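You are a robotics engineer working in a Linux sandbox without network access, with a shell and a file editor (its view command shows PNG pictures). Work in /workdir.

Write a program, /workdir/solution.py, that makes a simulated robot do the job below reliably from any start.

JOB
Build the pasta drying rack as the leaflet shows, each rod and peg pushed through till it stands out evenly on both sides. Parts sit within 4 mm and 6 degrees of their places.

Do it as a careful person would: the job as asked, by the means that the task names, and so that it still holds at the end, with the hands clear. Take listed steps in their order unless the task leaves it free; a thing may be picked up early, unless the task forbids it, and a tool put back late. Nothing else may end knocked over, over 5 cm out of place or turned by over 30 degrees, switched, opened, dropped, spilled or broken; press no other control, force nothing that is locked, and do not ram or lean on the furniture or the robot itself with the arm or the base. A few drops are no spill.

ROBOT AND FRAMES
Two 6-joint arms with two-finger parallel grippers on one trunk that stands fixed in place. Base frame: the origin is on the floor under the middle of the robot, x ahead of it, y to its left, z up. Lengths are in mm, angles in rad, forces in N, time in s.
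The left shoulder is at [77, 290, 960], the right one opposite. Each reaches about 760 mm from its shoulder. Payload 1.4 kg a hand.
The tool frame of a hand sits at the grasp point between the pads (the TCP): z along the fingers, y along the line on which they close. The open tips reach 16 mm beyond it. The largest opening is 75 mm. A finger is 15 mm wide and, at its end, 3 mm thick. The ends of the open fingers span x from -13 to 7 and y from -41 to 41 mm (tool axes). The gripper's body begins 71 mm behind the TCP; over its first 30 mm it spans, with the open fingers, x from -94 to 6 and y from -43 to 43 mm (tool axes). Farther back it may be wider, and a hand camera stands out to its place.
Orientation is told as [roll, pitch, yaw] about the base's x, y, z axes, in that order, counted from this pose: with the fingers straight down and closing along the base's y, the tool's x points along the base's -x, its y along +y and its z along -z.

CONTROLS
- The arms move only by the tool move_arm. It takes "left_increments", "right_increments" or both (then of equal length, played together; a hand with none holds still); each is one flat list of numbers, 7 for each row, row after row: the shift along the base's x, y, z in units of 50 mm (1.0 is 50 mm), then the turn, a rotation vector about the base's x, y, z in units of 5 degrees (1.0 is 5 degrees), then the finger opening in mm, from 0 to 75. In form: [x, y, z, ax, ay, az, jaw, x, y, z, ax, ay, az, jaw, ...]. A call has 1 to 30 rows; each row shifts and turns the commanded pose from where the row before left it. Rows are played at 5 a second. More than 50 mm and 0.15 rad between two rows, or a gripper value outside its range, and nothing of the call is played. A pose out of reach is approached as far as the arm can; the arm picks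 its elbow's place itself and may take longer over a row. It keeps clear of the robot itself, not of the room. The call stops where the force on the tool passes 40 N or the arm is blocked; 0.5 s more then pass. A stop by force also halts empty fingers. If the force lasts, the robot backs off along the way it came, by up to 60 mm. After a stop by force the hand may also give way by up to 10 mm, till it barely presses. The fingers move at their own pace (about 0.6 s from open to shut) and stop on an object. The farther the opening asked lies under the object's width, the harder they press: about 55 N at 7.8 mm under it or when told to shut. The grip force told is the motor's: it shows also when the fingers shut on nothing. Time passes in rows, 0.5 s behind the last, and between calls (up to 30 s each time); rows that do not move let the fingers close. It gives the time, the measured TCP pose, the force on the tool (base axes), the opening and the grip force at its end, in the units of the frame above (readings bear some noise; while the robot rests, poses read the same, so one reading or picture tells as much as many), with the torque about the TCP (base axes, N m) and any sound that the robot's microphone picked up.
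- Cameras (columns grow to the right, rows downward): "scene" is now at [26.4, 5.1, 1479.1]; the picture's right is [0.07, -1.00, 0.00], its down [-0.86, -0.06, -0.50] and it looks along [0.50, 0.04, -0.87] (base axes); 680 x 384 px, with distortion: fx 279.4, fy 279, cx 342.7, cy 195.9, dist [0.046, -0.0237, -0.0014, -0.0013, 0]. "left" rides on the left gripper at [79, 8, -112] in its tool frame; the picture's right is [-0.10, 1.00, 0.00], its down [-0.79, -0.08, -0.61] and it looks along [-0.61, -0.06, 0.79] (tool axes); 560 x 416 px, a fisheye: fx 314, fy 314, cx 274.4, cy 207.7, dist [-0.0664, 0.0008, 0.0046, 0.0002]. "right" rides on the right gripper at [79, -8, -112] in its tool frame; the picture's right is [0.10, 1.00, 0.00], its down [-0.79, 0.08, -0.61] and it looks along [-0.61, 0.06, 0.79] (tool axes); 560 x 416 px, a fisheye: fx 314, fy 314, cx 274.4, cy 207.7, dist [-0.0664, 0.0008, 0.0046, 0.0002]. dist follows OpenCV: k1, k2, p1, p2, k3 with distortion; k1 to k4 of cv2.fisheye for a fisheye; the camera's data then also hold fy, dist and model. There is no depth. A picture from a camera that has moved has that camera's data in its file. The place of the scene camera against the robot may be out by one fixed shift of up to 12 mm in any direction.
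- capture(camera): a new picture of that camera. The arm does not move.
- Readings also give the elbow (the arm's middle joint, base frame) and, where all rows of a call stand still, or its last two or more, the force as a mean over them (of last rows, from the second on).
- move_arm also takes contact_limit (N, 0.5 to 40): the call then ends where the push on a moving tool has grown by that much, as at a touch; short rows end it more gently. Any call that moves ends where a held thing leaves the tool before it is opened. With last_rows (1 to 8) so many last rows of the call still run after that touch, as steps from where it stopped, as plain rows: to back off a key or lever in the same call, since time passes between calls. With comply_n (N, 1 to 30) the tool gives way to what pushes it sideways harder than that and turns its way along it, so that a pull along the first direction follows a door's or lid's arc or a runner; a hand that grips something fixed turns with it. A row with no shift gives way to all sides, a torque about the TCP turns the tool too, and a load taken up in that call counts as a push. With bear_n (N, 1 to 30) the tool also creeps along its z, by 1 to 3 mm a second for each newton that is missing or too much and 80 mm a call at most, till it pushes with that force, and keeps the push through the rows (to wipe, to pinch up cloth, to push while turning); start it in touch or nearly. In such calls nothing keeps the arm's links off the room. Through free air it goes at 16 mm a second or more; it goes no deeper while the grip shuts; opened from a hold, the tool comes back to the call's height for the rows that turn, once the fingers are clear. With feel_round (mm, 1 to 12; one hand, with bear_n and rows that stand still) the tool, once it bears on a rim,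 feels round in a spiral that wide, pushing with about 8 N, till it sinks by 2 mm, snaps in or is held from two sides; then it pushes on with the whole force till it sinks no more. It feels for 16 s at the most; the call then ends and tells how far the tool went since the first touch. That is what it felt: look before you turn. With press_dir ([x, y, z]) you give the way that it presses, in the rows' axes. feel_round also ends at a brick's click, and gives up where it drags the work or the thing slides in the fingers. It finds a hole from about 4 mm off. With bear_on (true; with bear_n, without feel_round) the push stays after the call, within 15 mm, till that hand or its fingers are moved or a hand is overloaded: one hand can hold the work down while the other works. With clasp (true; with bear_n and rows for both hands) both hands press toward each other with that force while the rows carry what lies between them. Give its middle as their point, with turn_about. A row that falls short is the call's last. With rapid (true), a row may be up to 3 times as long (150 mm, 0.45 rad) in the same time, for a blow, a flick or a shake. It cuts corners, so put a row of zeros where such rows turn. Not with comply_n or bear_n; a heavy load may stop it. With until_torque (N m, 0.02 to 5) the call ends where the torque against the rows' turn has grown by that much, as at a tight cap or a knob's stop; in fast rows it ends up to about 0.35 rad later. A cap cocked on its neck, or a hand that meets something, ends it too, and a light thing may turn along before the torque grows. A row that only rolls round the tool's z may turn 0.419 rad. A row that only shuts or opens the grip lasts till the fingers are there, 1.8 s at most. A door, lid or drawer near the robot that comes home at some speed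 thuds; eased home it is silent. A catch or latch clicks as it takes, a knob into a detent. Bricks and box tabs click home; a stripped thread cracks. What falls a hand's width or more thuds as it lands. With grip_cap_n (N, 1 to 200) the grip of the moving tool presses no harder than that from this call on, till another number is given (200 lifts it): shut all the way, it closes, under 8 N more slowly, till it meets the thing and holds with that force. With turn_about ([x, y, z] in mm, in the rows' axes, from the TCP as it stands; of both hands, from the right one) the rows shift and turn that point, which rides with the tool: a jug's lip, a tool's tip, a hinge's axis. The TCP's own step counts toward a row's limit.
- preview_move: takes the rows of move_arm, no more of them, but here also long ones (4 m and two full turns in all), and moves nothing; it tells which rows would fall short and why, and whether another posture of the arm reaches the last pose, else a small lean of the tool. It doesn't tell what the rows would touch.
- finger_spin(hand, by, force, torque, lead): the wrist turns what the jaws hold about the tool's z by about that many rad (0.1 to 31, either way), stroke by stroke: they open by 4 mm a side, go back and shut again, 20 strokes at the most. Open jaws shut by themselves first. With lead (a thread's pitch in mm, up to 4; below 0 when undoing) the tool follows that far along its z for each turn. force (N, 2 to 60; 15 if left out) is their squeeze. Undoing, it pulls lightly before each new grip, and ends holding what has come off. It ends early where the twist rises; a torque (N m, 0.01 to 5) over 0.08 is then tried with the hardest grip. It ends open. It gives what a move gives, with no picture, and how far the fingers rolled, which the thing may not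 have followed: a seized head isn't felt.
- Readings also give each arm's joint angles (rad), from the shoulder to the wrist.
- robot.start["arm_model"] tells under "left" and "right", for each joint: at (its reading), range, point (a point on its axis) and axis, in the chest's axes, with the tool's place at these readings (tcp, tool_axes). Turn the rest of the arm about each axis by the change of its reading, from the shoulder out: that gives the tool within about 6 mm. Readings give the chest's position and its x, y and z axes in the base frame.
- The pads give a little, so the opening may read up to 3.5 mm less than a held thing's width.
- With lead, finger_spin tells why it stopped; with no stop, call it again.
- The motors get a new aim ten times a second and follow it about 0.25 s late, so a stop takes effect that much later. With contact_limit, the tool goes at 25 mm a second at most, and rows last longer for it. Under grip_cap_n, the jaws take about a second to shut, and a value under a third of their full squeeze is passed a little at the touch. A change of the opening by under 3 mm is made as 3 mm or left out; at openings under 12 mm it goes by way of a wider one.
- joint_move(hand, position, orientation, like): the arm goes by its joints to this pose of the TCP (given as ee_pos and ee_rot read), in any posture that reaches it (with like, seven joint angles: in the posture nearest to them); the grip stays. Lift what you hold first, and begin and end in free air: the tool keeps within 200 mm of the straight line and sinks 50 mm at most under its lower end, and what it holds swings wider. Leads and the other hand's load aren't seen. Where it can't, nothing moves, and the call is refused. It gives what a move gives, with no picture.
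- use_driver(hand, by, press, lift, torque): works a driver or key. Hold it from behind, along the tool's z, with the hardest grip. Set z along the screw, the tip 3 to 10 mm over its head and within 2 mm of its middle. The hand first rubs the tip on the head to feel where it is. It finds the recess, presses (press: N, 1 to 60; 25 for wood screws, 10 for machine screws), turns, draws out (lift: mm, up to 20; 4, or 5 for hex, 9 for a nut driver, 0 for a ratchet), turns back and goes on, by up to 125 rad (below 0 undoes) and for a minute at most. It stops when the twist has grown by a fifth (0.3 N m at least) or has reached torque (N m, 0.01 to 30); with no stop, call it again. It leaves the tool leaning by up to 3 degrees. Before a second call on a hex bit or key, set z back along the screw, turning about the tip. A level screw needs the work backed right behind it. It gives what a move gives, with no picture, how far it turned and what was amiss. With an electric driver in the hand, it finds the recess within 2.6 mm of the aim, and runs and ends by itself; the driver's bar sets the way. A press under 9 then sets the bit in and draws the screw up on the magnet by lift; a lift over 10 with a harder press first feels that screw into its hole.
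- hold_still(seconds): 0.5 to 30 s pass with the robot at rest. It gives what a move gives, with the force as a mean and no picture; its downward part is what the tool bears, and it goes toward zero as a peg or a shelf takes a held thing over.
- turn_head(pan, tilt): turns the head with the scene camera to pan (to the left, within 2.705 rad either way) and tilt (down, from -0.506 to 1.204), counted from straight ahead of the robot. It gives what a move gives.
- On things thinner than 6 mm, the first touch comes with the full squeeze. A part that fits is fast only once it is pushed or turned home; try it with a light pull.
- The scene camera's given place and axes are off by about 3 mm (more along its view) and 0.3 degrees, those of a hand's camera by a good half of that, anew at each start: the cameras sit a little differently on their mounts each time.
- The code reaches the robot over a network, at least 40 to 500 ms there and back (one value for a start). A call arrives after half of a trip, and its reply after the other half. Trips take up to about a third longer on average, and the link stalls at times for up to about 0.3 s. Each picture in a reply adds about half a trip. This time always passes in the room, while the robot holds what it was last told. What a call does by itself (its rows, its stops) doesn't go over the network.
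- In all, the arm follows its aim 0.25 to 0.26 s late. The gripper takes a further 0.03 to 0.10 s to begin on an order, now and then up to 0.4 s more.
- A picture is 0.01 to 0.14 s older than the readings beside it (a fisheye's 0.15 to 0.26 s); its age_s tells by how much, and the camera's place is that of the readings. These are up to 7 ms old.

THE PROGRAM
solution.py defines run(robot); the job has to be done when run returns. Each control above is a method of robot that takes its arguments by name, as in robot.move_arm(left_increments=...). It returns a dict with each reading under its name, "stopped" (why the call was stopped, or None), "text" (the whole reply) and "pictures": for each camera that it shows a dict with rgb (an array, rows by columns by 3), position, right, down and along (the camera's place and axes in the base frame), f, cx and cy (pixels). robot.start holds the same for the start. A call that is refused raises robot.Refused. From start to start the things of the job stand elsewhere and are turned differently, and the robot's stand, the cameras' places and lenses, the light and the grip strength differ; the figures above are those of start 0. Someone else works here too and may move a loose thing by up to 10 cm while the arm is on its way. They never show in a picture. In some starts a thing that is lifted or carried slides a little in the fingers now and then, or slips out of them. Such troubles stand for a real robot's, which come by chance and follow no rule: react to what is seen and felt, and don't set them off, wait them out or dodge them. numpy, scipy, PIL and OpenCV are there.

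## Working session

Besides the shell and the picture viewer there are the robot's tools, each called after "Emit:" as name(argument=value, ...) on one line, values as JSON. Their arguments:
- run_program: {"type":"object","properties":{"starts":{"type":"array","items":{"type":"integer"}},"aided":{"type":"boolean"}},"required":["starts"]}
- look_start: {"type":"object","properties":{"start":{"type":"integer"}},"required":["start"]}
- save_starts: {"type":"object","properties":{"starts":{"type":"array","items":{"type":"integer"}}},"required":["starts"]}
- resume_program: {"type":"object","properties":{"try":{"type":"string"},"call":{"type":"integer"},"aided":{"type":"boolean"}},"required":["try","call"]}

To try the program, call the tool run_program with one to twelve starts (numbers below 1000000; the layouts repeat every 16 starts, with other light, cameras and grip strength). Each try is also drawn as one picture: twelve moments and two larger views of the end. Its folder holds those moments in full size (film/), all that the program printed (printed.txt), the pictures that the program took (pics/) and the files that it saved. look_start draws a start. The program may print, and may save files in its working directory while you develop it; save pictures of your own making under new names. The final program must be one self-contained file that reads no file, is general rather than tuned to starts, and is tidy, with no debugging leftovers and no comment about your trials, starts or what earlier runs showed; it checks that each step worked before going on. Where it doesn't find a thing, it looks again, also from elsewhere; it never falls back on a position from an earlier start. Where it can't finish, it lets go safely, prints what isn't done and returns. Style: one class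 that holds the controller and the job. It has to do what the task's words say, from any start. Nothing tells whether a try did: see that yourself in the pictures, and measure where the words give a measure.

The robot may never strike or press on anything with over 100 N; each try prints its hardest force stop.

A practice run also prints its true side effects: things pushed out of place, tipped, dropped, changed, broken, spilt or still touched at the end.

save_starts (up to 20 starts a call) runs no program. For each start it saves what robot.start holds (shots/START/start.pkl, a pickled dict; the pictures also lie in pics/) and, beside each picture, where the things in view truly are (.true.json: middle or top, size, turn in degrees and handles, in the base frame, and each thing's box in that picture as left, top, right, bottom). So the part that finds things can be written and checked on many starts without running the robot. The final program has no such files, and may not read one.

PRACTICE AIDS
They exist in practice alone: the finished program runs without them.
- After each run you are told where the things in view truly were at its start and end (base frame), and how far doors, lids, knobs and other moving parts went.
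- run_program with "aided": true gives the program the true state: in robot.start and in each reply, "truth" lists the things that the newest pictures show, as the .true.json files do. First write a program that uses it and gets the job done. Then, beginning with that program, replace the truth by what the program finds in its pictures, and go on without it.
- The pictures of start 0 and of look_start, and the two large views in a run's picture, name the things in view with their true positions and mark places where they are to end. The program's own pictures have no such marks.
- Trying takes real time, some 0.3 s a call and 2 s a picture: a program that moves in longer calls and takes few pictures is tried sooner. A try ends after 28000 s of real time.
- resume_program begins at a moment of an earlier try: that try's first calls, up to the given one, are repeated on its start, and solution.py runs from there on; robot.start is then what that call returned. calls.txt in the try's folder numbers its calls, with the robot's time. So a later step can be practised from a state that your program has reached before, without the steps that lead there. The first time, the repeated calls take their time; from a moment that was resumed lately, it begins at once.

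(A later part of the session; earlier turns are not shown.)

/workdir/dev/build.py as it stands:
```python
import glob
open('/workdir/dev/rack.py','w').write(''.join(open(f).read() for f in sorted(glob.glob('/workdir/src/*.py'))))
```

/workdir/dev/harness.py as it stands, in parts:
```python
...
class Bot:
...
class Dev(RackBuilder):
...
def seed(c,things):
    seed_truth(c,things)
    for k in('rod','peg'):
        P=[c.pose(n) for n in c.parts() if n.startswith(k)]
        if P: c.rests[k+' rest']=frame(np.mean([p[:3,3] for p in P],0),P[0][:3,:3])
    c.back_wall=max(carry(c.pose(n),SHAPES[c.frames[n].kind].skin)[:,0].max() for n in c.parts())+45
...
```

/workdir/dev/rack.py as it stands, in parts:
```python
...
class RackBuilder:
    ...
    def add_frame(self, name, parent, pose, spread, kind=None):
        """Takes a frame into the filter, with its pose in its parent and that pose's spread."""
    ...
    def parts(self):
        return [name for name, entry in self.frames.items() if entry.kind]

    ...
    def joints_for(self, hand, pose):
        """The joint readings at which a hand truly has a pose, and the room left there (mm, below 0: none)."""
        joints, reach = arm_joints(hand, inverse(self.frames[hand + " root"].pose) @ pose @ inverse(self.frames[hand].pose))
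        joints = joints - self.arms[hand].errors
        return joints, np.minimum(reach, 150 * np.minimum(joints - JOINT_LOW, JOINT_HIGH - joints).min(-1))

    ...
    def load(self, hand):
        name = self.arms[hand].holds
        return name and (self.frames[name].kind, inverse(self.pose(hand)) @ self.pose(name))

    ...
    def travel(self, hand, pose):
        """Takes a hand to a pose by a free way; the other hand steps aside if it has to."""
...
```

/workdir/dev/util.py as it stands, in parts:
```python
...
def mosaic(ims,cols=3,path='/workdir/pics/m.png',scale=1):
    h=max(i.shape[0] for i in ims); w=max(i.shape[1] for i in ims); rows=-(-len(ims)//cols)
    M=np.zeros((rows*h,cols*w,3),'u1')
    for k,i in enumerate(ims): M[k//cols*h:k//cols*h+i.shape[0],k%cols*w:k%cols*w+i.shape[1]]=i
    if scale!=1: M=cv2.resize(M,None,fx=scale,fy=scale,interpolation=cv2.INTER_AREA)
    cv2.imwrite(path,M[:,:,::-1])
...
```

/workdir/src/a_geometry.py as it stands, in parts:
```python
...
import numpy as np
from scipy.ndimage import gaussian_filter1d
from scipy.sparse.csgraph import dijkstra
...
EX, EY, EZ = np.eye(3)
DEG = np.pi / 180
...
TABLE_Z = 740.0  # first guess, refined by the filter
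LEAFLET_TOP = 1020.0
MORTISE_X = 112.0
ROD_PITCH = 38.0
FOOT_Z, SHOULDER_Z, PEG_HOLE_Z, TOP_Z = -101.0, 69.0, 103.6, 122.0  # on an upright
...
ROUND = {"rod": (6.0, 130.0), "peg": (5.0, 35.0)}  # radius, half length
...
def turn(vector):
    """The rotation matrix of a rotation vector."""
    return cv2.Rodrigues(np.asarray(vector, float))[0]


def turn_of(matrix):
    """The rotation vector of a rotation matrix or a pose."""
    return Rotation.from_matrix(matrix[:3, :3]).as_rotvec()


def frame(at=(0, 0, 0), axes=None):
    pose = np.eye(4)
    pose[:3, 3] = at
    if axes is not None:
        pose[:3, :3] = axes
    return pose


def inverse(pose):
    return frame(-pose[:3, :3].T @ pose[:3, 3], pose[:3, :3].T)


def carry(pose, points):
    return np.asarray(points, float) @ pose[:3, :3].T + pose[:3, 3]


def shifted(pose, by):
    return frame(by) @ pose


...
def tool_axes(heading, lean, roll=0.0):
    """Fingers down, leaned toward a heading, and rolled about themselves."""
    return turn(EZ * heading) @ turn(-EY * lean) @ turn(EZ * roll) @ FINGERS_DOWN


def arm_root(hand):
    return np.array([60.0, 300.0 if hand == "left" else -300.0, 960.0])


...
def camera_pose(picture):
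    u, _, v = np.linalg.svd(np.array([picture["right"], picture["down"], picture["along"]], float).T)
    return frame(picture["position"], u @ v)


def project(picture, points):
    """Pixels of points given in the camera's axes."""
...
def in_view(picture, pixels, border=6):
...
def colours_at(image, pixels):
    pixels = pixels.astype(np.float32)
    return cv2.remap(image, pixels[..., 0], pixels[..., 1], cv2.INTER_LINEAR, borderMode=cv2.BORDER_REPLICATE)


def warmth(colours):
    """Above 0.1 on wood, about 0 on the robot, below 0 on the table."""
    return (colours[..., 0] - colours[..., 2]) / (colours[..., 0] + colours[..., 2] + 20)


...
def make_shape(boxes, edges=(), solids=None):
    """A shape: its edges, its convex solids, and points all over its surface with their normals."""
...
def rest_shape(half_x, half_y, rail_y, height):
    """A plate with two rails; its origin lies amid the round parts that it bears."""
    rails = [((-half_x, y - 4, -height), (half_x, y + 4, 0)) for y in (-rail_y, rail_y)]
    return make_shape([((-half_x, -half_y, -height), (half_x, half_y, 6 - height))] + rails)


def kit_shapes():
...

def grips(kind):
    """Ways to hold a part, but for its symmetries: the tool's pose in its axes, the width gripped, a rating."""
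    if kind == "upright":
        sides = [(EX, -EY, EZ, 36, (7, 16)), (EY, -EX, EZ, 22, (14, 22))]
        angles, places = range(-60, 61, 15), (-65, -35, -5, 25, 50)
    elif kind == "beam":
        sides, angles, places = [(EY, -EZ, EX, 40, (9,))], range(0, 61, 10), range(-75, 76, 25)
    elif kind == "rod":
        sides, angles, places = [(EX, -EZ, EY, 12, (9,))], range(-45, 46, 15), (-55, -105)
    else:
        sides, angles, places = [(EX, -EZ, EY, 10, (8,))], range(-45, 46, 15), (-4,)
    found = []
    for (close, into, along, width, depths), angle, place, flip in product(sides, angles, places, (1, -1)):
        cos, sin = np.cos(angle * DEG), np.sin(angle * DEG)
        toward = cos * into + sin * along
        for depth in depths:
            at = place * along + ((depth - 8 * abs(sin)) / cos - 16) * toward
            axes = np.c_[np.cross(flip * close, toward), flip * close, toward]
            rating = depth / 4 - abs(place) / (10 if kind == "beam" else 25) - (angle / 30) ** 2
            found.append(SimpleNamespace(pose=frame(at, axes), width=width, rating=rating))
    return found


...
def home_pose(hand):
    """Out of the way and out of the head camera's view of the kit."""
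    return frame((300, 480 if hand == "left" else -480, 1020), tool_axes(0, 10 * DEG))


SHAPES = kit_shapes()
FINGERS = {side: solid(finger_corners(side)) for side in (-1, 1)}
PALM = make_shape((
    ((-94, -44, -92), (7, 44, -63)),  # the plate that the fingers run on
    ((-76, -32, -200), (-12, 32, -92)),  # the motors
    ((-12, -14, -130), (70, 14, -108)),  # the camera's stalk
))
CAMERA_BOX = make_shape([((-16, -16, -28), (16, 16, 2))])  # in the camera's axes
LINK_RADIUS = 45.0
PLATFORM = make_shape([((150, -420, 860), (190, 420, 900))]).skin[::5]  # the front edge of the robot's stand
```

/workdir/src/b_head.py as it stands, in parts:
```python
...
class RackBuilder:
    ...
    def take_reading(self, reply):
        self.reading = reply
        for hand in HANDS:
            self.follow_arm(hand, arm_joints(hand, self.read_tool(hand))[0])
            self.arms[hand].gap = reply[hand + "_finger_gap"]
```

View /workdir/pics/m.png

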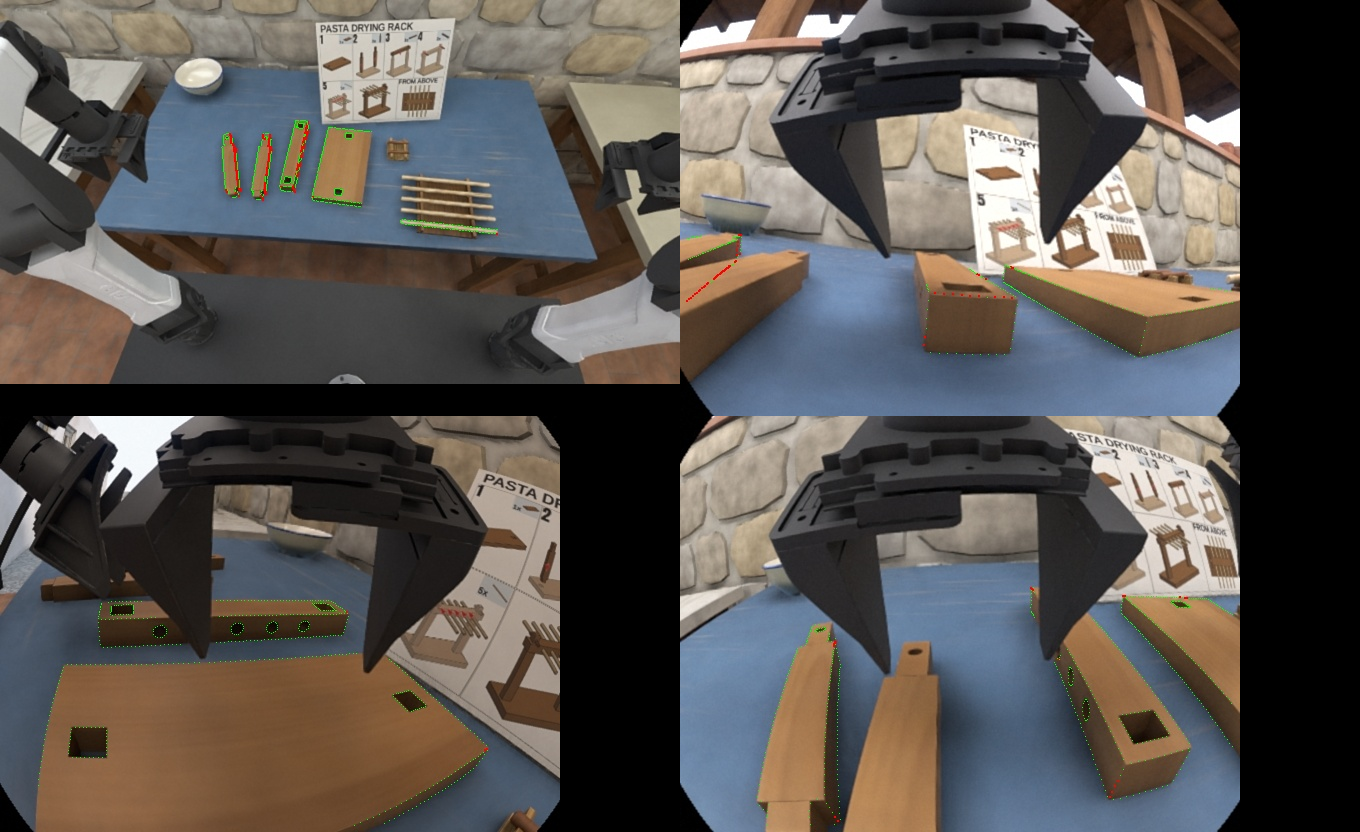

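```bash
cd /workdir/dev && ls ../runs/008_start0/film; python - <<'EOF'
import glob,cv2
from util import mosaic
F=sorted(glob.glob('../runs/008_start0/film/*.png'))[2:8]
mosaic([cv2.imread(f)[40:300,60:420,::-1] for f in F],3)
EOF
```

```text
00_0s.png
01_6s.png
02_6s.png
03_8s.png
04_8s.png
05_8s.png
06_18s.png
07_18s.png
08_29s.png
09_38s.png
10_38s.png
11_40s.png
```

View /workdir/pics/m.png

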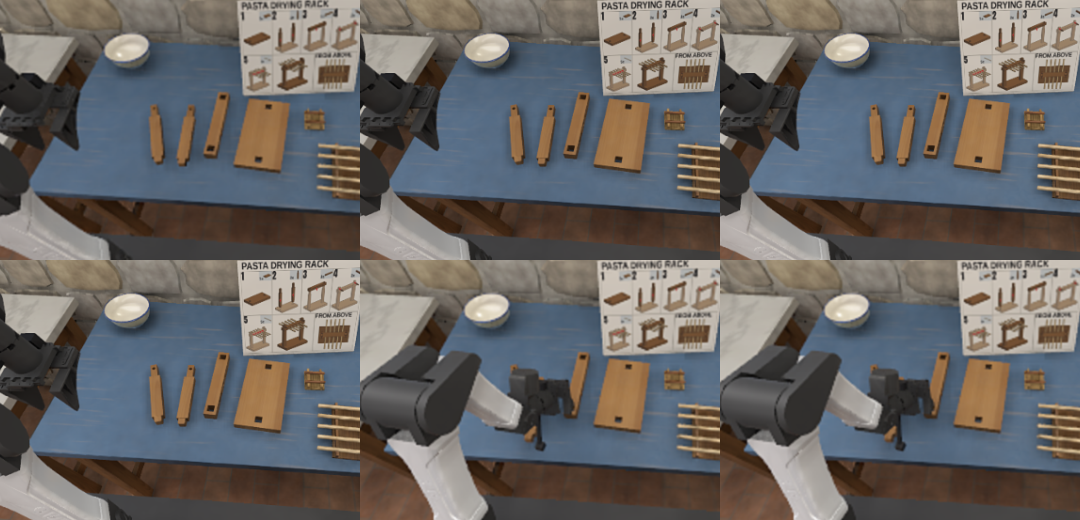

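```bash
cd /workdir && cat > solution.py <<'EOF'
import sys; sys.path.insert(0,'/workdir/dev')
from harness import *
@guarded
def run(robot):
    c=Dev(Bot(robot)); c.keep=False; log=[robot.start]
    for h in HANDS: c.travel(h,home_pose(h))
    c.take_reading(c.robot.turn_head(pan=0.0,tilt=1.0))
    def cap(cam):
        r=c.robot.capture(camera=cam); log.append((cam,r['pictures'][cam],{k:v for k,v in c.reading.items() if k!='pictures'},r['truth'])); return r['truth']
    T=cap('scene')
    peg=np.mean([t['centre'] for t in T if t['name']=='locking peg'],0); up=np.mean([t['centre'] for t in T if t['name']=='upright'],0)
    for h,f in(('right',peg),('left',up)):
        best=None
        for lean in(5,15,25,35,45):
            P=frame(f,tool_axes(np.arctan2(*(f-arm_root(h))[1::-1]),lean*DEG))@frame((-10,0,-130 if h=='right' else -200))
            if c.joints_for(h,P)[1]>15: break
        c.travel(h,P); cap(h)
    pickle.dump(log,open('log.pkl','wb'))
EOF
```

```text
(no output)
```

Emit:
run_program(starts=[16,17,18,19,20,21,22,23], aided=true)

```text
start 16: the program ran to its end; ended at 24 s after 9 calls; force stops 0; side effects: none; picture: runs/009_start16/film.png
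truly, at the start (base frame, mm): rack base middle [559.0, 46.0, 751.0], turned -95.0 degrees; top beam middle [587.0, 208.0, 754.0], turned -92.0 degrees; upright middle [537.0, 305.0, 751.0], turned 6.0 degrees; locking peg middle [613.0, -128.0, 761.0], turned -89.0 degrees; upright middle [534.0, 408.0, 751.0], turned 20.0 degrees; locking peg middle [653.0, -128.0, 761.0], turned -89.0 degrees; drying rod middle [356.0, -257.0, 762.0], turned -93.0 degrees; drying rod middle [394.0, -259.0, 762.0], turned -93.0 degrees; drying rod middle [432.0, -261.0, 762.0], turned -93.0 degrees; drying rod middle [470.0, -263.0, 762.0], turned -93.0 degrees; drying rod middle [508.0, -265.0, 762.0], turned -93.0 degrees; rod rest middle [432.0, -261.0, 751.0], turned -93.0 degrees; peg rest middle [633.0, -128.0, 750.0], turned -89.0 degrees
truly, at the end (base frame, mm): rack base middle [559.0, 46.0, 751.0], turned -95.0 degrees; top beam middle [587.0, 208.0, 754.0], turned -92.0 degrees; upright middle [537.0, 305.0, 751.0], turned 6.0 degrees; locking peg middle [613.0, -128.0, 761.0], turned -89.0 degrees; upright middle [534.0, 408.0, 751.0], turned 20.0 degrees; locking peg middle [653.0, -128.0, 761.0], turned -89.0 degrees; drying rod middle [356.0, -257.0, 762.0], turned -93.0 degrees; drying rod middle [394.0, -259.0, 762.0], turned -93.0 degrees; drying rod middle [432.0, -261.0, 762.0], turned -93.0 degrees; drying rod middle [470.0, -263.0, 762.0], turned -93.0 degrees; drying rod middle [508.0, -265.0, 762.0], turned -93.0 degrees; peg rest middle [633.0, -128.0, 750.0], turned -89.0 degrees; rod rest middle [432.0, -261.0, 751.0], turned -93.0 degrees; leaflet middle [855.0, -62.0, 873.0], turned -83.0 degrees
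real 12 s

start 17: the program ran to its end; ended at 20 s after 8 calls; force stops 0; side effects: none; picture: runs/009_start17/film.png
truly, at the start (base frame, mm): rack base middle [517.0, -121.0, 751.0], turned -104.0 degrees; top beam middle [450.0, 41.0, 754.0], turned 92.0 degrees; upright middle [502.0, 140.0, 751.0], turned 10.0 degrees; locking peg middle [619.0, -314.0, 761.0], turned -89.0 degrees; upright middle [507.0, 271.0, 751.0], turned -16.0 degrees; locking peg middle [659.0, -313.0, 761.0], turned -89.0 degrees; drying rod middle [334.0, -431.0, 762.0], turned -80.0 degrees; drying rod middle [372.0, -424.0, 762.0], turned -80.0 degrees; drying rod middle [409.0, -417.0, 762.0], turned -80.0 degrees; drying rod middle [447.0, -411.0, 762.0], turned -80.0 degrees; drying rod middle [484.0, -404.0, 762.0], turned -80.0 degrees; rod rest middle [409.0, -417.0, 751.0], turned -80.0 degrees; peg rest middle [639.0, -314.0, 750.0], turned -89.0 degrees
truly, at the end (base frame, mm): rack base middle [517.0, -121.0, 751.0], turned -104.0 degrees; top beam middle [450.0, 41.0, 754.0], turned 92.0 degrees; upright middle [502.0, 140.0, 751.0], turned 10.0 degrees; locking peg middle [619.0, -314.0, 761.0], turned -89.0 degrees; upright middle [507.0, 271.0, 751.0], turned -16.0 degrees; locking peg middle [659.0, -313.0, 761.0], turned -89.0 degrees; drying rod middle [334.0, -431.0, 762.0], turned -80.0 degrees; drying rod middle [372.0, -424.0, 762.0], turned -80.0 degrees; drying rod middle [409.0, -417.0, 762.0], turned -80.0 degrees; drying rod middle [447.0, -411.0, 762.0], turned -80.0 degrees; drying rod middle [484.0, -404.0, 762.0], turned -80.0 degrees; peg rest middle [639.0, -314.0, 750.0], turned -89.0 degrees; rod rest middle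 [409.0, -417.0, 751.0], turned -80.0 degrees; leaflet middle [807.0, -38.0, 873.0], turned -88.0 degrees
real 10 s

start 18: the program ran to its end; ended at 24 s after 9 calls; force stops 0; side effects: none; picture: runs/009_start18/film.png
truly, at the start (base frame, mm): rack base middle [409.0, -81.0, 751.0], turned 94.0 degrees; top beam middle [435.0, 73.0, 754.0], turned -93.0 degrees; upright middle [387.0, 165.0, 751.0], turned 6.0 degrees; locking peg middle [527.0, -302.0, 761.0], turned -86.0 degrees; upright middle [376.0, 271.0, 751.0], turned 8.0 degrees; locking peg middle [567.0, -300.0, 761.0], turned -86.0 degrees; drying rod middle [282.0, -412.0, 762.0], turned -89.0 degrees; drying rod middle [320.0, -411.0, 762.0], turned -89.0 degrees; drying rod middle [358.0, -411.0, 762.0], turned -89.0 degrees; drying rod middle [396.0, -410.0, 762.0], turned -89.0 degrees; drying rod middle [434.0, -409.0, 762.0], turned -89.0 degrees; rod rest middle [358.0, -411.0, 751.0], turned -89.0 degrees; peg rest middle [547.0, -301.0, 750.0], turned -86.0 degrees
truly, at the end (base frame, mm): rack base middle [409.0, -81.0, 751.0], turned 94.0 degrees; top beam middle [435.0, 73.0, 754.0], turned -93.0 degrees; upright middle [387.0, 165.0, 751.0], turned 6.0 degrees; locking peg middle [527.0, -302.0, 761.0], turned -86.0 degrees; upright middle [376.0, 271.0, 751.0], turned 8.0 degrees; locking peg middle [567.0, -300.0, 761.0], turned -86.0 degrees; drying rod middle [282.0, -412.0, 762.0], turned -89.0 degrees; drying rod middle [320.0, -411.0, 762.0], turned -89.0 degrees; drying rod middle [358.0, -411.0, 762.0], turned -89.0 degrees; drying rod middle [396.0, -410.0, 762.0], turned -89.0 degrees; drying rod middle [434.0, -409.0, 762.0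], turned -89.0 degrees; peg rest middle [547.0, -301.0, 750.0], turned -86.0 degrees; rod rest middle [358.0, -411.0, 751.0], turned -89.0 degrees; leaflet middle [742.0, -15.0, 873.0], turned -77.0 degrees
real 13 s

start 19: the program ran to its end; ended at 25 s after 8 calls; force stops 0; side effects: none; picture: runs/009_start19/film.png
truly, at the start (base frame, mm): rack base middle [421.0, 91.0, 751.0], turned -113.0 degrees; top beam middle [381.0, 265.0, 754.0], turned -91.0 degrees; upright middle [466.0, 364.0, 751.0], turned 3.0 degrees; locking peg middle [533.0, -134.0, 761.0], turned -93.0 degrees; upright middle [455.0, 431.0, 751.0], turned 4.0 degrees; locking peg middle [573.0, -137.0, 761.0], turned -93.0 degrees; drying rod middle [279.0, -211.0, 762.0], turned -99.0 degrees; drying rod middle [316.0, -217.0, 762.0], turned -99.0 degrees; drying rod middle [354.0, -223.0, 762.0], turned -99.0 degrees; drying rod middle [391.0, -229.0, 762.0], turned -99.0 degrees; drying rod middle [429.0, -236.0, 762.0], turned -99.0 degrees; rod rest middle [354.0, -223.0, 751.0], turned -99.0 degrees; peg rest middle [553.0, -135.0, 750.0], turned -93.0 degrees; leaflet middle [771.0, 193.0, 873.0], turned -81.0 degrees
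truly, at the end (base frame, mm): rack base middle [421.0, 91.0, 751.0], turned -113.0 degrees; top beam middle [381.0, 265.0, 754.0], turned -91.0 degrees; upright middle [466.0, 364.0, 751.0], turned 3.0 degrees; locking peg middle [533.0, -134.0, 761.0], turned -93.0 degrees; upright middle [455.0, 431.0, 751.0], turned 4.0 degrees; locking peg middle [573.0, -137.0, 761.0], turned -93.0 degrees; drying rod middle [279.0, -211.0, 762.0], turned -99.0 degrees; drying rod middle [316.0, -217.0, 762.0], turned -99.0 degrees; drying rod middle [354.0, -223.0, 762.0], turned -99.0 degrees; drying rod middle [391.0, -229.0, 762.0], turned -99.0 degrees; drying rod middle [429.0, -236.0, 762.0], turned -99.0 degrees; peg rest middle [553.0, -135.0, 750.0], turned -93.0 degrees; rod rest middle [354.0, -223.0, 751.0], turned -99.0 degrees; leaflet middle [771.0, 193.0, 873.0], turned -81.0 degrees
real 9 s

start 20: the program ran to its end; ended at 21 s after 8 calls; force stops 0; side effects: none; picture: runs/009_start20/film.png
truly, at the start (base frame, mm): rack base middle [479.0, 59.0, 751.0], turned -78.0 degrees; top beam middle [591.0, 211.0, 754.0], turned -96.0 degrees; upright middle [563.0, 310.0, 751.0], turned -4.0 degrees; locking peg middle [638.0, -107.0, 761.0], turned -87.0 degrees; upright middle [455.0, 428.0, 751.0], turned -1.0 degrees; locking peg middle [678.0, -105.0, 761.0], turned -87.0 degrees; drying rod middle [387.0, -254.0, 762.0], turned -98.0 degrees; drying rod middle [424.0, -259.0, 762.0], turned -98.0 degrees; drying rod middle [462.0, -265.0, 762.0], turned -98.0 degrees; drying rod middle [499.0, -270.0, 762.0], turned -98.0 degrees; drying rod middle [537.0, -275.0, 762.0], turned -98.0 degrees; rod rest middle [462.0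, -265.0, 751.0], turned -98.0 degrees
truly, at the end (base frame, mm): rack base middle [479.0, 59.0, 751.0], turned -78.0 degrees; top beam middle [591.0, 211.0, 754.0], turned -96.0 degrees; upright middle [563.0, 310.0, 751.0], turned -4.0 degrees; locking peg middle [638.0, -107.0, 761.0], turned -87.0 degrees; upright middle [455.0, 428.0, 751.0], turned -1.0 degrees; locking peg middle [678.0, -105.0, 761.0], turned -87.0 degrees; drying rod middle [387.0, -254.0, 762.0], turned -98.0 degrees; drying rod middle [424.0, -259.0, 762.0], turned -98.0 degrees; drying rod middle [462.0, -265.0, 762.0], turned -98.0 degrees; drying rod middle [499.0, -270.0, 762.0], turned -98.0 degrees; drying rod middle [537.0, -275.0, 762.0], turned -98.0 degrees; peg rest middle [658.0, -106.0, 750.0], turned -87.0 degrees; rod rest middle [462.0, -265.0, 751.0], turned -98.0 degrees; leaflet middle [864.0, -37.0, 873.0], turned -94.0 degrees
real 10 s

start 21: the program ran to its end; ended at 25 s after 9 calls; force stops 0; side effects: none; picture: runs/009_start21/film.png
truly, at the start (base frame, mm): rack base middle [450.0, -25.0, 751.0], turned -70.0 degrees; top beam middle [357.0, 165.0, 754.0], turned -94.0 degrees; upright middle [381.0, 241.0, 751.0], turned 2.0 degrees; locking peg middle [545.0, -218.0, 761.0], turned -96.0 degrees; upright middle [400.0, 306.0, 751.0], turned 4.0 degrees; locking peg middle [585.0, -222.0, 761.0], turned -96.0 degrees; drying rod middle [301.0, -338.0, 762.0], turned -90.0 degrees; drying rod middle [339.0, -338.0, 762.0], turned -90.0 degrees; drying rod middle [377.0, -338.0, 762.0], turned -90.0 degrees; drying rod middle [415.0, -338.0, 762.0], turned -90.0 degrees; drying rod middle [453.0, -337.0, 762.0],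 turned -90.0 degrees; rod rest middle [377.0, -338.0, 751.0], turned -90.0 degrees; peg rest middle [565.0, -220.0, 750.0], turned -96.0 degrees
truly, at the end (base frame, mm): rack base middle [450.0, -25.0, 751.0], turned -70.0 degrees; top beam middle [357.0, 165.0, 754.0], turned -94.0 degrees; upright middle [381.0, 241.0, 751.0], turned 2.0 degrees; locking peg middle [545.0, -218.0, 761.0], turned -96.0 degrees; upright middle [400.0, 306.0, 751.0], turned 4.0 degrees; locking peg middle [585.0, -222.0, 761.0], turned -96.0 degrees; drying rod middle [301.0, -338.0, 762.0], turned -90.0 degrees; drying rod middle [339.0, -338.0, 762.0], turned -90.0 degrees; drying rod middle [377.0, -338.0, 762.0], turned -90.0 degrees; drying rod middle [415.0, -338.0, 762.0], turned -90.0 degrees; drying rod middle [453.0, -337.0, 762.0], turned -90.0 degrees; peg rest middle [565.0, -220.0, 750.0], turned -96.0 degrees; rod rest middle [377.0, -338.0, 751.0], turned -90.0 degrees; leaflet middle [744.0, 51.0, 873.0], turned -85.0 degrees
real 9 s

start 22: the program ran to its end; ended at 23 s after 8 calls; force stops 0; side effects: none; picture: runs/009_start22/film.png
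truly, at the start (base frame, mm): rack base middle [557.0, -41.0, 751.0], turned 104.0 degrees; top beam middle [509.0, 122.0, 754.0], turned -81.0 degrees; upright middle [528.0, 214.0, 751.0], turned 5.0 degrees; locking peg middle [639.0, -253.0, 761.0], turned -97.0 degrees; upright middle [544.0, 313.0, 751.0], turned -11.0 degrees; locking peg middle [678.0, -257.0, 761.0], turned -97.0 degrees; drying rod middle [416.0, -336.0, 762.0], turned -92.0 degrees; drying rod middle [454.0, -337.0, 762.0], turned -92.0 degrees; drying rod middle [492.0, -339.0, 762.0], turned -92.0 degrees; drying rod middle [529.0, -340.0, 762.0], turned -92.0 degrees; drying rod middle [567.0, -341.0, 762.0], turned -92.0 degrees; rod rest middle [492.0, -339.0, 751.0], turned -92.0 degrees
truly, at the end (base frame, mm): rack base middle [557.0, -41.0, 751.0], turned 104.0 degrees; top beam middle [509.0, 122.0, 754.0], turned -81.0 degrees; upright middle [528.0, 214.0, 751.0], turned 5.0 degrees; locking peg middle [639.0, -253.0, 761.0], turned -97.0 degrees; upright middle [544.0, 313.0, 751.0], turned -11.0 degrees; locking peg middle [678.0, -257.0, 761.0], turned -97.0 degrees; drying rod middle [416.0, -336.0, 762.0], turned -92.0 degrees; drying rod middle [454.0, -337.0, 762.0], turned -92.0 degrees; drying rod middle [492.0, -339.0, 762.0], turned -92.0 degrees; drying rod middle [529.0, -340.0, 762.0], turned -92.0 degrees; drying rod middle [567.0, -341.0, 762.0], turned -92.0 degrees; peg rest middle [659.0, -255.0, 750.0], turned -97.0 degrees; rod rest middle [492.0, -339.0, 751.0], turned -92.0 degrees; leaflet middle [887.0, -80.0, 873.0], turned -105.0 degrees
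real 9 s

start 23: the program ran to its end; ended at 24 s after 8 calls; force stops 0; side effects: none; picture: runs/009_start23/film.png
truly, at the start (base frame, mm): rack base middle [507.0, -36.0, 751.0], turned 77.0 degrees; top beam middle [448.0, 150.0, 754.0], turned -98.0 degrees; upright middle [388.0, 225.0, 751.0], turned 2.0 degrees; locking peg middle [603.0, -208.0, 761.0], turned -127.0 degrees; upright middle [448.0, 381.0, 751.0], turned 36.0 degrees; locking peg middle [635.0, -233.0, 761.0], turned -127.0 degrees; drying rod middle [329.0, -322.0, 762.0], turned -77.0 degrees; drying rod middle [366.0, -314.0, 762.0], turned -77.0 degrees; drying rod middle [403.0, -305.0, 762.0], turned -77.0 degrees; drying rod middle [440.0, -297.0, 762.0], turned -77.0 degrees; drying rod middle [477.0, -288.0, 762.0], turned -77.0 degrees; rod rest middle [403.0, -305.0, 751.0], turned -77.0 degrees; peg rest middle [619.0, -221.0, 750.0], turned -127.0 degrees
truly, at the end (base frame, mm): rack base middle [507.0, -36.0, 751.0], turned 77.0 degrees; top beam middle [448.0, 150.0, 754.0], turned -98.0 degrees; upright middle [388.0, 225.0, 751.0], turned 2.0 degrees; locking peg middle [603.0, -208.0, 761.0], turned -127.0 degrees; upright middle [448.0, 381.0, 751.0], turned 36.0 degrees; locking peg middle [635.0, -233.0, 761.0], turned -127.0 degrees; drying rod middle [329.0, -322.0, 762.0], turned -77.0 degrees; drying rod middle [366.0, -314.0, 762.0], turned -77.0 degrees; drying rod middle [403.0, -305.0, 762.0], turned -77.0 degrees; drying rod middle [440.0, -297.0, 762.0], turned -77.0 degrees; drying rod middle [477.0, -288.0, 762.0], turned -77.0 degrees; peg rest middle [619.0, -221.0, 750.0], turned -127.0 degrees; rod rest middle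 [403.0, -305.0, 751.0], turned -77.0 degrees; leaflet middle [836.0, -93.0, 873.0], turned -86.0 degrees
real 10 s
```

```bash
cd /workdir/dev && cat > t9.py <<'EOF'
from harness import *
ims=[]
for st in (16,19,21,23):
    log=pickle.load(open(f'../runs/009_start{st}/log.pkl','rb'))
    cam,p,r,T=log[1]
    X,Y=np.meshgrid(np.arange(850,180,-2.),np.arange(620,-620,-2.),indexing='ij')
    im=colours_at(p['rgb'],project(p,carry(inverse(camera_pose(p)),np.stack([X,Y,0*X+754],-1))))
    cam,p,r,T=log[2]
    c=np.mean([t['centre'] for t in T if t['name']=='locking peg'],0)
    X,Y=np.meshgrid(c[0]+np.arange(100,-100,-.6),c[1]+np.arange(100,-100,-.6),indexing='ij')
    im2=colours_at(p['rgb'],project(p,carry(inverse(camera_pose(p)),np.stack([X,Y,0*X+761],-1))))
    ims.append(np.hstack([im[:334,50:-20],im2[:,100:-100]]))
mosaic(ims,2)
EOF
python t9.py
```

```text
(no output)
```

View /workdir/pics/m.png

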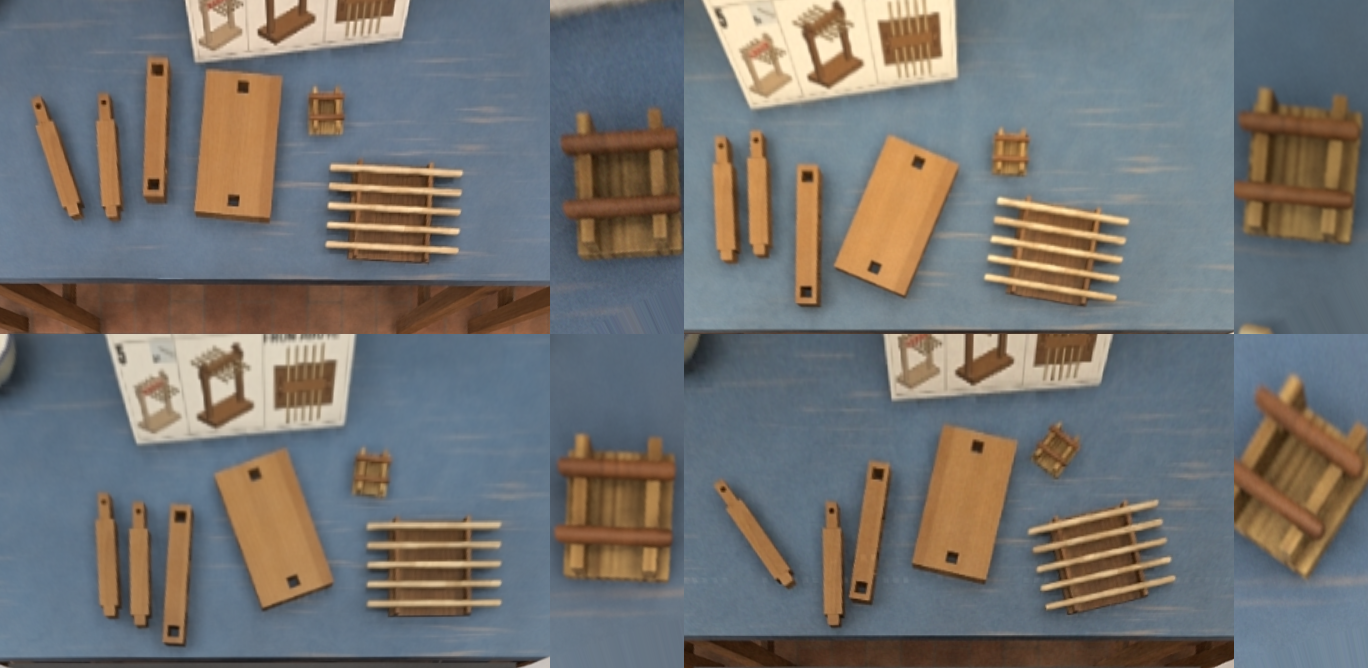

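```bash
cd /workdir && python - <<'EOF'
a=open('src/a_geometry.py').read()
a=a.replace('''def grips(kind):''','''def depth_in(kind, points):
    """How far points lie outside a shape (below 0: inside)."""
    return np.min([(points @ planes[:, :3].T + planes[:, 3]).max(-1) for planes in SHAPES[kind].solids], 0)


def top_view(picture, view, height, cell, low, high):
    """A picture laid out on a level plane: the cells' places, and their colours (0 where it shows nothing)."""
    x, y = np.meshgrid(np.arange(low[0], high[0], cell), np.arange(low[1], high[1], cell), indexing="ij")
    places = np.stack([x, y, np.full_like(x, height)], -1)
    local = carry(inverse(view), places)
    pixels = project(picture, local)
    shown = in_view(picture, pixels, 1) & (local[..., 2] > 0)
    return places, colours_at(picture["rgb"].astype(np.float32), pixels) * shown[..., None]


def likeness(kind, colours):
    """From 0 to 1, how much each colour of a top view is like that of a part's lit top."""
    red, green, blue = np.moveaxis(colours, -1, 0)
    if kind == "peg":
        return np.clip(4 * (0.56 - (green - blue) / np.maximum(red - blue, 10)), 0, 1) * np.clip(warmth(colours) * 6, 0, 1)
    if kind == "rod":
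        return np.clip(2 * (green / np.median(green[green > 0]) - 1), 0, 1) * np.clip(warmth(colours) * 12, 0, 1)
    return np.clip((red - blue) / max(np.percentile(red - blue, 97), 40), 0, 1) ** 2


def stencil(kind, axes, cell):
    """Weights that give 1 on the top view of a part and about 0 on anything even."""
    ticks = np.arange(-int(SHAPES[kind].radius / cell) - 6, int(SHAPES[kind].radius / cell) + 7) * cell
    points = np.stack(np.meshgrid(ticks, ticks, [0.0], indexing="ij"), -1)[:, :, 0] @ axes
    depth, holes = depth_in(kind, points), np.zeros(points.shape[:2], bool)
    for middle, axis, radius in HOLES.get(kind, ()):
        holes |= (np.abs(points - middle).max(-1) < radius) & (abs(axes[2] @ axis) > 0.5)
    inside, around = (depth < -0.7) & (depth > -20) & ~holes, (depth > 1) & (depth < 9)
    share = min(0.4, 6 * holes.sum() / around.sum())
    return (inside / inside.sum() - (1 - share) * around / around.sum() - share * holes / max(holes.sum(), 1)).astype(np.float32)


def grips(kind):''')
a=a.replace('''SHAPES = kit_shapes()
''','''SHAPES = kit_shapes()
MORTISES = [(EX * x, EZ, 10) for x in (-MORTISE_X, MORTISE_X)]
HOLES = {"base": MORTISES, "upright": [(EZ * PEG_HOLE_Z, EY, 4.5)],
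         "beam": MORTISES + [(EX * ROD_PITCH * k, EY, 5) for k in range(-2, 3)]}
# How each part can lie, the usual way first: its axes, and the heights of its middle and its top over the table.
LIES = {
    "base": [(np.eye(3), 11, 22)],
    "beam": [(np.eye(3), 14, 28), (turn(EX * np.pi / 2), 20, 40)],
    "upright": [(np.c_[EY, EZ, EX], 11, 22), (np.c_[EZ, -EY, EX], 18, 36)],
    "rod": [(np.eye(3), 22, 22), (np.eye(3), 6, 6)],
    "peg": [(np.eye(3), 21, 21), (np.eye(3), 5, 5)],
}
''')
open('src/a_geometry.py','w').write(a)
EOF
cat > src/d_search.py <<'EOF'

    # ---------------------------------------------------------------- finding

    def spot(self, camera, picture, kind, lie, count, taken):
        """The best places in a picture for a kind of part that lies on the table, clear of some parts: score, pose."""
        axes, middle, top = LIES[kind][lie]
        cell, step = {"peg": (1.5, 6), "rod": (2.5, 2)}.get(kind, (3.0, 3))
        places, colours = top_view(picture, self.pose(camera + " camera"), TABLE_Z + top, cell, *WORK_AREA)
        image = likeness(kind, colours)
        for name in taken:
            inside = depth_in(self.frames[name].kind, carry(inverse(self.pose(name)), places - EZ * (top - 11 if kind not in ROUND else 0))) < 2
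            image[inside] = 0
        scores, yaws = np.full(image.shape, -1.0), np.zeros(image.shape)
        for yaw in np.arange(-90, 270 if kind == "upright" else 90, step) * DEG:
            score = cv2.filter2D(image, -1, stencil(kind, turn(EZ * yaw) @ axes, cell), borderType=cv2.BORDER_CONSTANT)
            yaws[score > scores], scores = yaw, np.maximum(score, scores)
        spots = []
        for _ in range(count):
            best = np.unravel_index(scores.argmax(), scores.shape)
            pose = frame(places[best] - EZ * (top - middle), turn(EZ * yaws[best]) @ axes)
            spots.append((scores[best], pose))
            scores[depth_in(kind, carry(inverse(pose), places - EZ * (top - middle))) < 10] = -1
        return spots
EOF
python - <<'EOF'
a=open('/workdir/src/a_geometry.py').read()
a=a.replace('''LEAFLET_TOP''','''WORK_AREA = ((130.0, -720.0), (900.0, 720.0))
LEAFLET_TOP''',1)
open('/workdir/src/a_geometry.py','w').write(a)
EOF
python dev/build.py; cd dev; cat > t9.py <<'EOF'
from harness import *
np.set_printoptions(precision=1)
for st in range(16,24):
    log=pickle.load(open(f'../runs/009_start{st}/log.pkl','rb'))
    cam,p,r,T=log[1]; c=Dev(SimpleNamespace(start=log[0],n=0)); c.frames['scene camera'].pose=camera_pose(p)
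    d=Dev(SimpleNamespace(start=log[0],n=0)); seed(d,T); t=time.time(); txt=''
    for kind,n in(('base',1),('beam',1),('upright',2),('rod',5),('peg',2)):
        S=c.spot('scene',p,kind,0,n+1,c.parts()); txt+=' | '+kind
        for k,(s,P) in enumerate(S):
            txt+=' %.2f'%s
            if k<n:
                c.add_frame(f'{kind} {k}','table',shifted(P,-740*EZ),np.zeros(6),kind)
                Q=min((d.pose(m) for m in d.parts() if m.startswith(kind)),key=lambda Q:np.linalg.norm(Q[:3,3]-P[:3,3]))
                e=(P-Q)[:2,3]
                if kind=='base': e0=e; txt+=str(e)
                a=np.degrees(turn_of(P@inverse(Q))[2])
                if np.abs(e-e0).max()>4 or abs(a)>2.5: txt+='(%.0f %.0f %.0f)'%(*(e-e0),a)
    print(st,txt,'%.0fs'%(time.time()-t))
EOF
python t9.py
```

```text
16  | base 0.80[-3. -1.] 0.36 | beam 0.69 0.53 | upright 0.74(-29 -4 177) 0.74 0.36 | rod 0.88 0.88 0.85 0.85 0.83(-1 -5 -1) 0.45 | peg 0.49(-338 -404 -1) 0.49(-332 722 -1) 0.47 7s
17  | base 0.83[ 0. -8.] 0.35 | beam 0.73 0.52 | upright 0.77 0.71 0.32 | rod 0.90(4 -6 -0) 0.88 0.85 0.83 0.81 0.54 | peg 0.53(150 434 29) 0.41(-384 248 -1) 0.39 7s
18  | base 0.85[3. 0.] 0.35 | beam 0.76 0.55 | upright 0.76(-26 -3 177) 0.74 0.33 | rod 0.84(4 -4 1) 0.83 0.83 0.83 0.81(4 -5 1) 0.41 | peg 0.56(138 430 38) 0.53(-338 92 -4) 0.51 7s
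19  | base 0.82[-6.  5.] 0.36 | beam 0.72 0.52 | upright 0.72(-27 0 177) 0.69 0.30 | rod 0.84 0.75 0.73 0.72 0.67 0.59 | peg 0.69(-346 441 3) 0.65(-346 174 3) 0.64 7s
20  | base 0.86[-10.  -8.] 0.37 | beam 0.70 0.53 | upright 0.73(-27 1 178) 0.65(-24 0 178) 0.34 | rod 0.93(6 -2 -0) 0.89(6 0 -0) 0.88(6 0 -0) 0.87(6 2 -0) 0.87(6 -0 -0) 0.41 | peg 0.49(204 234 21) 0.44(-358 710 -3) 0.44 6s
21  | base 0.83[ 7. -2.] 0.36 | beam 0.72 0.52 | upright 0.76(-27 1 178) 0.71(-28 -1 179) 0.36 | rod 0.70(5 -6 0) 0.70 0.69(2 -5 2) 0.64 0.58(3 -5 0) 0.37 | peg 0.47(-260 -473 -84) 0.46(144 437 36) 0.46 7s
22  | base 0.81[-1. -4.] 0.35 | beam 0.69 0.53 | upright 0.76(-28 -6 178) 0.72(-29 0 179) 0.35 | rod 0.92(6 2 0) 0.91(5 0 0) 0.87 0.87(4 1 0) 0.86(4 2 0) 0.41 | peg 0.49(4 4 7) 0.47(-312 288 7) 0.47 6s
23  | base 0.83[ 1. -3.] 0.34 | beam 0.73 0.50 | upright 0.74(-25 -3 178) 0.74(-25 -18 180) 0.36 | rod 0.86 0.80 0.80 0.79 0.75 0.49 | peg 0.49(228 268 67) 0.48(-326 -452 -53) 0.45 6s
```

```bash
cd /workdir && python - <<'EOF'
a=open('src/a_geometry.py').read()
a=a.replace('''    """A plate with two rails; its origin lies amid the round parts that it bears."""
    rails = [((-half_x, y - 4, -height), (half_x, y + 4, 0)) for y in (-rail_y, rail_y)]
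    return make_shape([((-half_x, -half_y, -height), (half_x, half_y, 6 - height))] + rails)''','''    """A plate with two rails."""
    rails = [((-half_x, y - 4, -3), (half_x, y + 4, height - 3)) for y in (-rail_y, rail_y)]
    return make_shape([((-half_x, -half_y, -3), (half_x, half_y, 3))] + rails)''')
a=a.replace('''    "peg": [(np.eye(3), 21, 21), (np.eye(3), 5, 5)],
''','''    "peg": [(np.eye(3), 21, 21), (np.eye(3), 5, 5)],
    "peg rest": [(np.eye(3), 3, 10)],
''')
i,j=a.index('def likeness'),a.index('def grips(kind)')
a=a[:i]+'''def largest_patch(mask):
    count, labels, stats, _ = cv2.connectedComponentsWithStats(mask.astype(np.uint8))
    return labels == 1 + stats[1:, cv2.CC_STAT_AREA].argmax() if count > 1 else mask


def outline_filled(mask):
    filled = np.zeros(mask.shape, np.uint8)
    if mask.any():
        cv2.fillConvexPoly(filled, cv2.convexHull(cv2.findNonZero(mask.astype(np.uint8))), 1)
    return filled > 0


def table_and_leaflet(colours):
    """Which cells of a top view show the table with what lies on it, and which the leaflet."""
    blue = (warmth(colours) < -0.05) & (colours[..., 2] > 55)
    table = outline_filled(binary_opening(blue, iterations=5))
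    level = np.median(colours[blue & table, 2]) if table.any() else 255
    leaflet = outline_filled(largest_patch(binary_opening(table & (colours.min(-1) > 1.05 * level), iterations=2)))
    return table & ~leaflet, leaflet


def likeness(kind, lie, colours, table):
    """From 0 to 1, how much each colour of a top view is like that of a part's lit top."""
    red, green, blue = np.moveaxis(colours, -1, 0)
    wooden = np.clip(warmth(colours) * 8, 0, 1) * table
    if kind == "rod":
        return wooden * np.clip(2 * (green / np.median(green[table]) - 1), 0, 1)
    if kind == "peg" and lie == 0:
        hue = (green - blue) / np.maximum(red - blue, 10)
        return wooden * np.clip(5 * (np.percentile(hue[wooden >= wooden.max()], 70) - hue), 0, 1)
    if kind.startswith("peg"):
        return wooden
    return wooden * np.clip((red - blue) / max(np.percentile((red - blue)[table], 97), 40), 0, 1) ** 2


def stencil(kind, axes, cell):
    """Weights that give 1 on the top view of a part and 0 on anything even."""
    ticks = np.arange(-int(SHAPES[kind].radius / cell) - 6, int(SHAPES[kind].radius / cell) + 7) * cell
    points = np.stack(np.meshgrid(ticks, ticks, [0.0], indexing="ij"), -1)[:, :, 0] @ axes
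    depth = depth_in(kind, points)
    from_hole = np.min([np.abs(points - middle).max(-1) - radius for middle, axis, radius in HOLES.get(kind, ())
                        if abs(axes[2] @ axis) > 0.5] + [np.full(depth.shape, 99)], 0)
    inside, around = (depth < -0.7) & (from_hole > 1), (depth > 1) & (depth < 9)
    weights = inside / inside.sum() - around / around.sum()
    if (from_hole < 0).any():
        hole, rim = from_hole < 0, inside & (from_hole < 10)
        weights = 0.75 * weights + 0.25 * (rim / rim.sum() - hole / hole.sum())
    return weights.astype(np.float32)


'''+a[j:]
a=a.replace("from scipy.ndimage import gaussian_filter1d","from scipy.ndimage import binary_opening, gaussian_filter1d")
open('src/a_geometry.py','w').write(a)
EOF
cat > src/d_search.py <<'EOF'

    # ---------------------------------------------------------------- finding

    def spot(self, camera, picture, kind, lie, count, area=WORK_AREA, skip=()):
        """The best places in a picture for a kind of part that lies on the table, clear of the known
        parts but those to skip: score, pose."""
        axes, middle, top = LIES[kind][lie]
        cell, step = {"peg": (1.5, 6), "peg rest": (3.0, 10), "rod": (2.5, 2)}.get(kind, (3.0, 3))
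        places, colours = top_view(picture, self.pose(camera + " camera"), TABLE_Z + top, cell, *area)
        table = table_and_leaflet(colours)[0]
        if not table.any():
            return []
        image, places = likeness(kind, lie, colours, table), places - EZ * (top - middle)
        scores, yaws = np.full(image.shape, -1.0), np.zeros(image.shape)
        for yaw in np.arange(-90, 270 if kind == "upright" else 90, step) * DEG:
            score = cv2.filter2D(image, -1, stencil(kind, turn(EZ * yaw) @ axes, cell), borderType=cv2.BORDER_CONSTANT)
            yaws[score > scores], scores = yaw, np.maximum(score, scores)
        spots, known = [], [(self.frames[name].kind, self.pose(name)) for name in self.parts() if name not in skip]
        while len(spots) < count:
            for other, pose in known:
                scores[depth_in(other, carry(inverse(pose), places)) < (4 if other == "base" and kind in ROUND else 12)] = -1
            best = np.unravel_index(scores.argmax(), scores.shape)
            known = [(kind, frame(places[best], turn(EZ * yaws[best]) @ axes))]
            spots.append((scores[best], known[0][1]))
        return spots
EOF
python dev/build.py; cd dev; python - <<'EOF'
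h=open('harness.py').read()
h=h.replace("frame(np.mean([p[:3,3] for p in P],0),P[0][:3,:3])","frame(np.r_[np.mean([p[:2,3] for p in P],0),743],P[0][:3,:3])")
open('harness.py','w').write(h)
EOF
cat > t9.py <<'EOF'
from harness import *
np.set_printoptions(precision=0)
for st in range(16,24):
    log=pickle.load(open(f'../runs/009_start{st}/log.pkl','rb'))
    cam,p,r,T=log[1]; c=Dev(SimpleNamespace(start=log[0],n=0)); c.frames['scene camera'].pose=camera_pose(p)
    d=Dev(SimpleNamespace(start=log[0],n=0)); seed(d,T); t=time.time(); txt=''
    for kind,n in(('base',1),('beam',1),('upright',2),('rod',5),('peg rest',1),('peg',2)):
        if kind=='peg':
            c.take_reading(log[2][2]); m=S[0][1][:2,3]; S=c.spot('right',log[2][1],kind,0,3,(m-110,m+110))
        else: S=c.spot('scene',p,kind,0,n+1)
        txt+=' | '+kind
        for k,(s,P) in enumerate(S):
            txt+=' %.2f'%s
            if k<n:
                if kind!='peg rest': c.add_frame(f'{kind} {k}','table',shifted(P,-740*EZ),np.zeros(6),kind)
                Q=d.rests[kind] if kind=='peg rest' else min((d.pose(m) for m in d.parts() if m.startswith(kind)),key=lambda Q:np.linalg.norm(Q[:3,3]-P[:3,3]))
                e=(P-Q)[:2,3]
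                if kind=='base': e0=e; txt+=str(e)
                a=np.degrees(turn_of(P@inverse(Q))[2])
                if np.abs(e-e0).max()>7 or abs(a)>2.5: txt+='(%.0f %.0f %.0f)'%(*(e-e0),a)
    P,col=top_view(p,camera_pose(p),740,3,*WORK_AREA); L=P[table_and_leaflet(col)[1]]
    print(st,txt,'leaf',L.min(0)[:2],L.max(0)[1],'%.0fs'%(time.time()-t))
EOF
python t9.py
```

```text
16  | base 0.80[-3. -1.] 0.28 | beam 0.64 0.46 | upright 0.58 0.57(-26 -4 177) 0.24 | rod 0.86 0.86 0.84 0.83 0.80 0.39 | peg rest 0.73 0.42 | peg 0.68 0.65 0.22 leaf [ 742. -309.] 156.0 6s
17  | base 0.81[ 0. -8.] 0.26 | beam 0.67 0.44 | upright 0.61 0.57 0.23 | rod 0.89 0.87 0.83 0.82 0.80 0.40 | peg rest 0.68(-11 -2 -91) 0.46 | peg 0.69(18 8 -1) 0.65(22 7 -1) 0.23 leaf [ 715. -300.] 189.0 7s
18  | base 0.85[3. 0.] 0.29 | beam 0.72 0.47 | upright 0.60(-23 -3 177) 0.59(-21 -4 178) 0.22 | rod 0.82 0.81 0.81 0.81 0.79 0.39 | peg rest 0.75(0 1 -4) 0.42 | peg 0.76(-3 4 -4) 0.73(-4 6 -4) 0.21 leaf [ 613. -270.] 243.0 7s
19  | base 0.81[-6.  5.] 0.29 | beam 0.66 0.45 | upright 0.56(0 0 -3) 0.53 0.20 | rod 0.84 0.74 0.72 0.71 0.67 0.36 | peg rest 0.69(-6 -2 3) 0.54 | peg 0.70(11 -0 -3) 0.70(9 -0 -3) 0.22 leaf [646. -24.] 504.0 7s
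20  | base 0.86[-10.  -8.] 0.29 | beam 0.66 0.45 | upright 0.57(-24 1 178) 0.52 0.22 | rod 0.89 0.85 0.85 0.84 0.83 0.38 | peg rest 0.78(-2 0 -3) 0.40 | peg 0.61(22 24 -3) 0.59(27 24 -9) 0.27 leaf [ 760. -138.] 186.0 7s
21  | base 0.83[ 7. -2.] 0.30 | beam 0.64 0.42 | upright 0.58 0.54(-25 -1 179) 0.22 | rod 0.70 0.70 0.70 0.64 0.59 0.35 | peg rest 0.80(-1 0 -4) 0.45 | peg 0.70(-7 4 6) 0.68(-6 4 6) 0.21 leaf [ 643. -195.] 321.0 7s
22  | base 0.82[-1. -4.] 0.28 | beam 0.64 0.45 | upright 0.58(-22 -6 178) 0.55(-23 -3 179) 0.23 | rod 0.86 0.83 0.83 0.82 0.81 0.37 | peg rest 0.85(-2 4 -3) 0.40 | peg 0.76(3 8 1) 0.73(4 7 7) 0.23 leaf [ 748. -309.] 144.0 7s
23  | base 0.82[ 1. -3.] 0.31 | beam 0.68 0.43 | upright 0.60 0.58 0.22 | rod 0.86 0.79 0.78 0.77 0.74 0.38 | peg rest 0.73(-4 2 -3) 0.46 | peg 0.67(20 12 1) 0.64(26 14 1) 0.27 leaf [ 733. -348.] 126.0 6s
```

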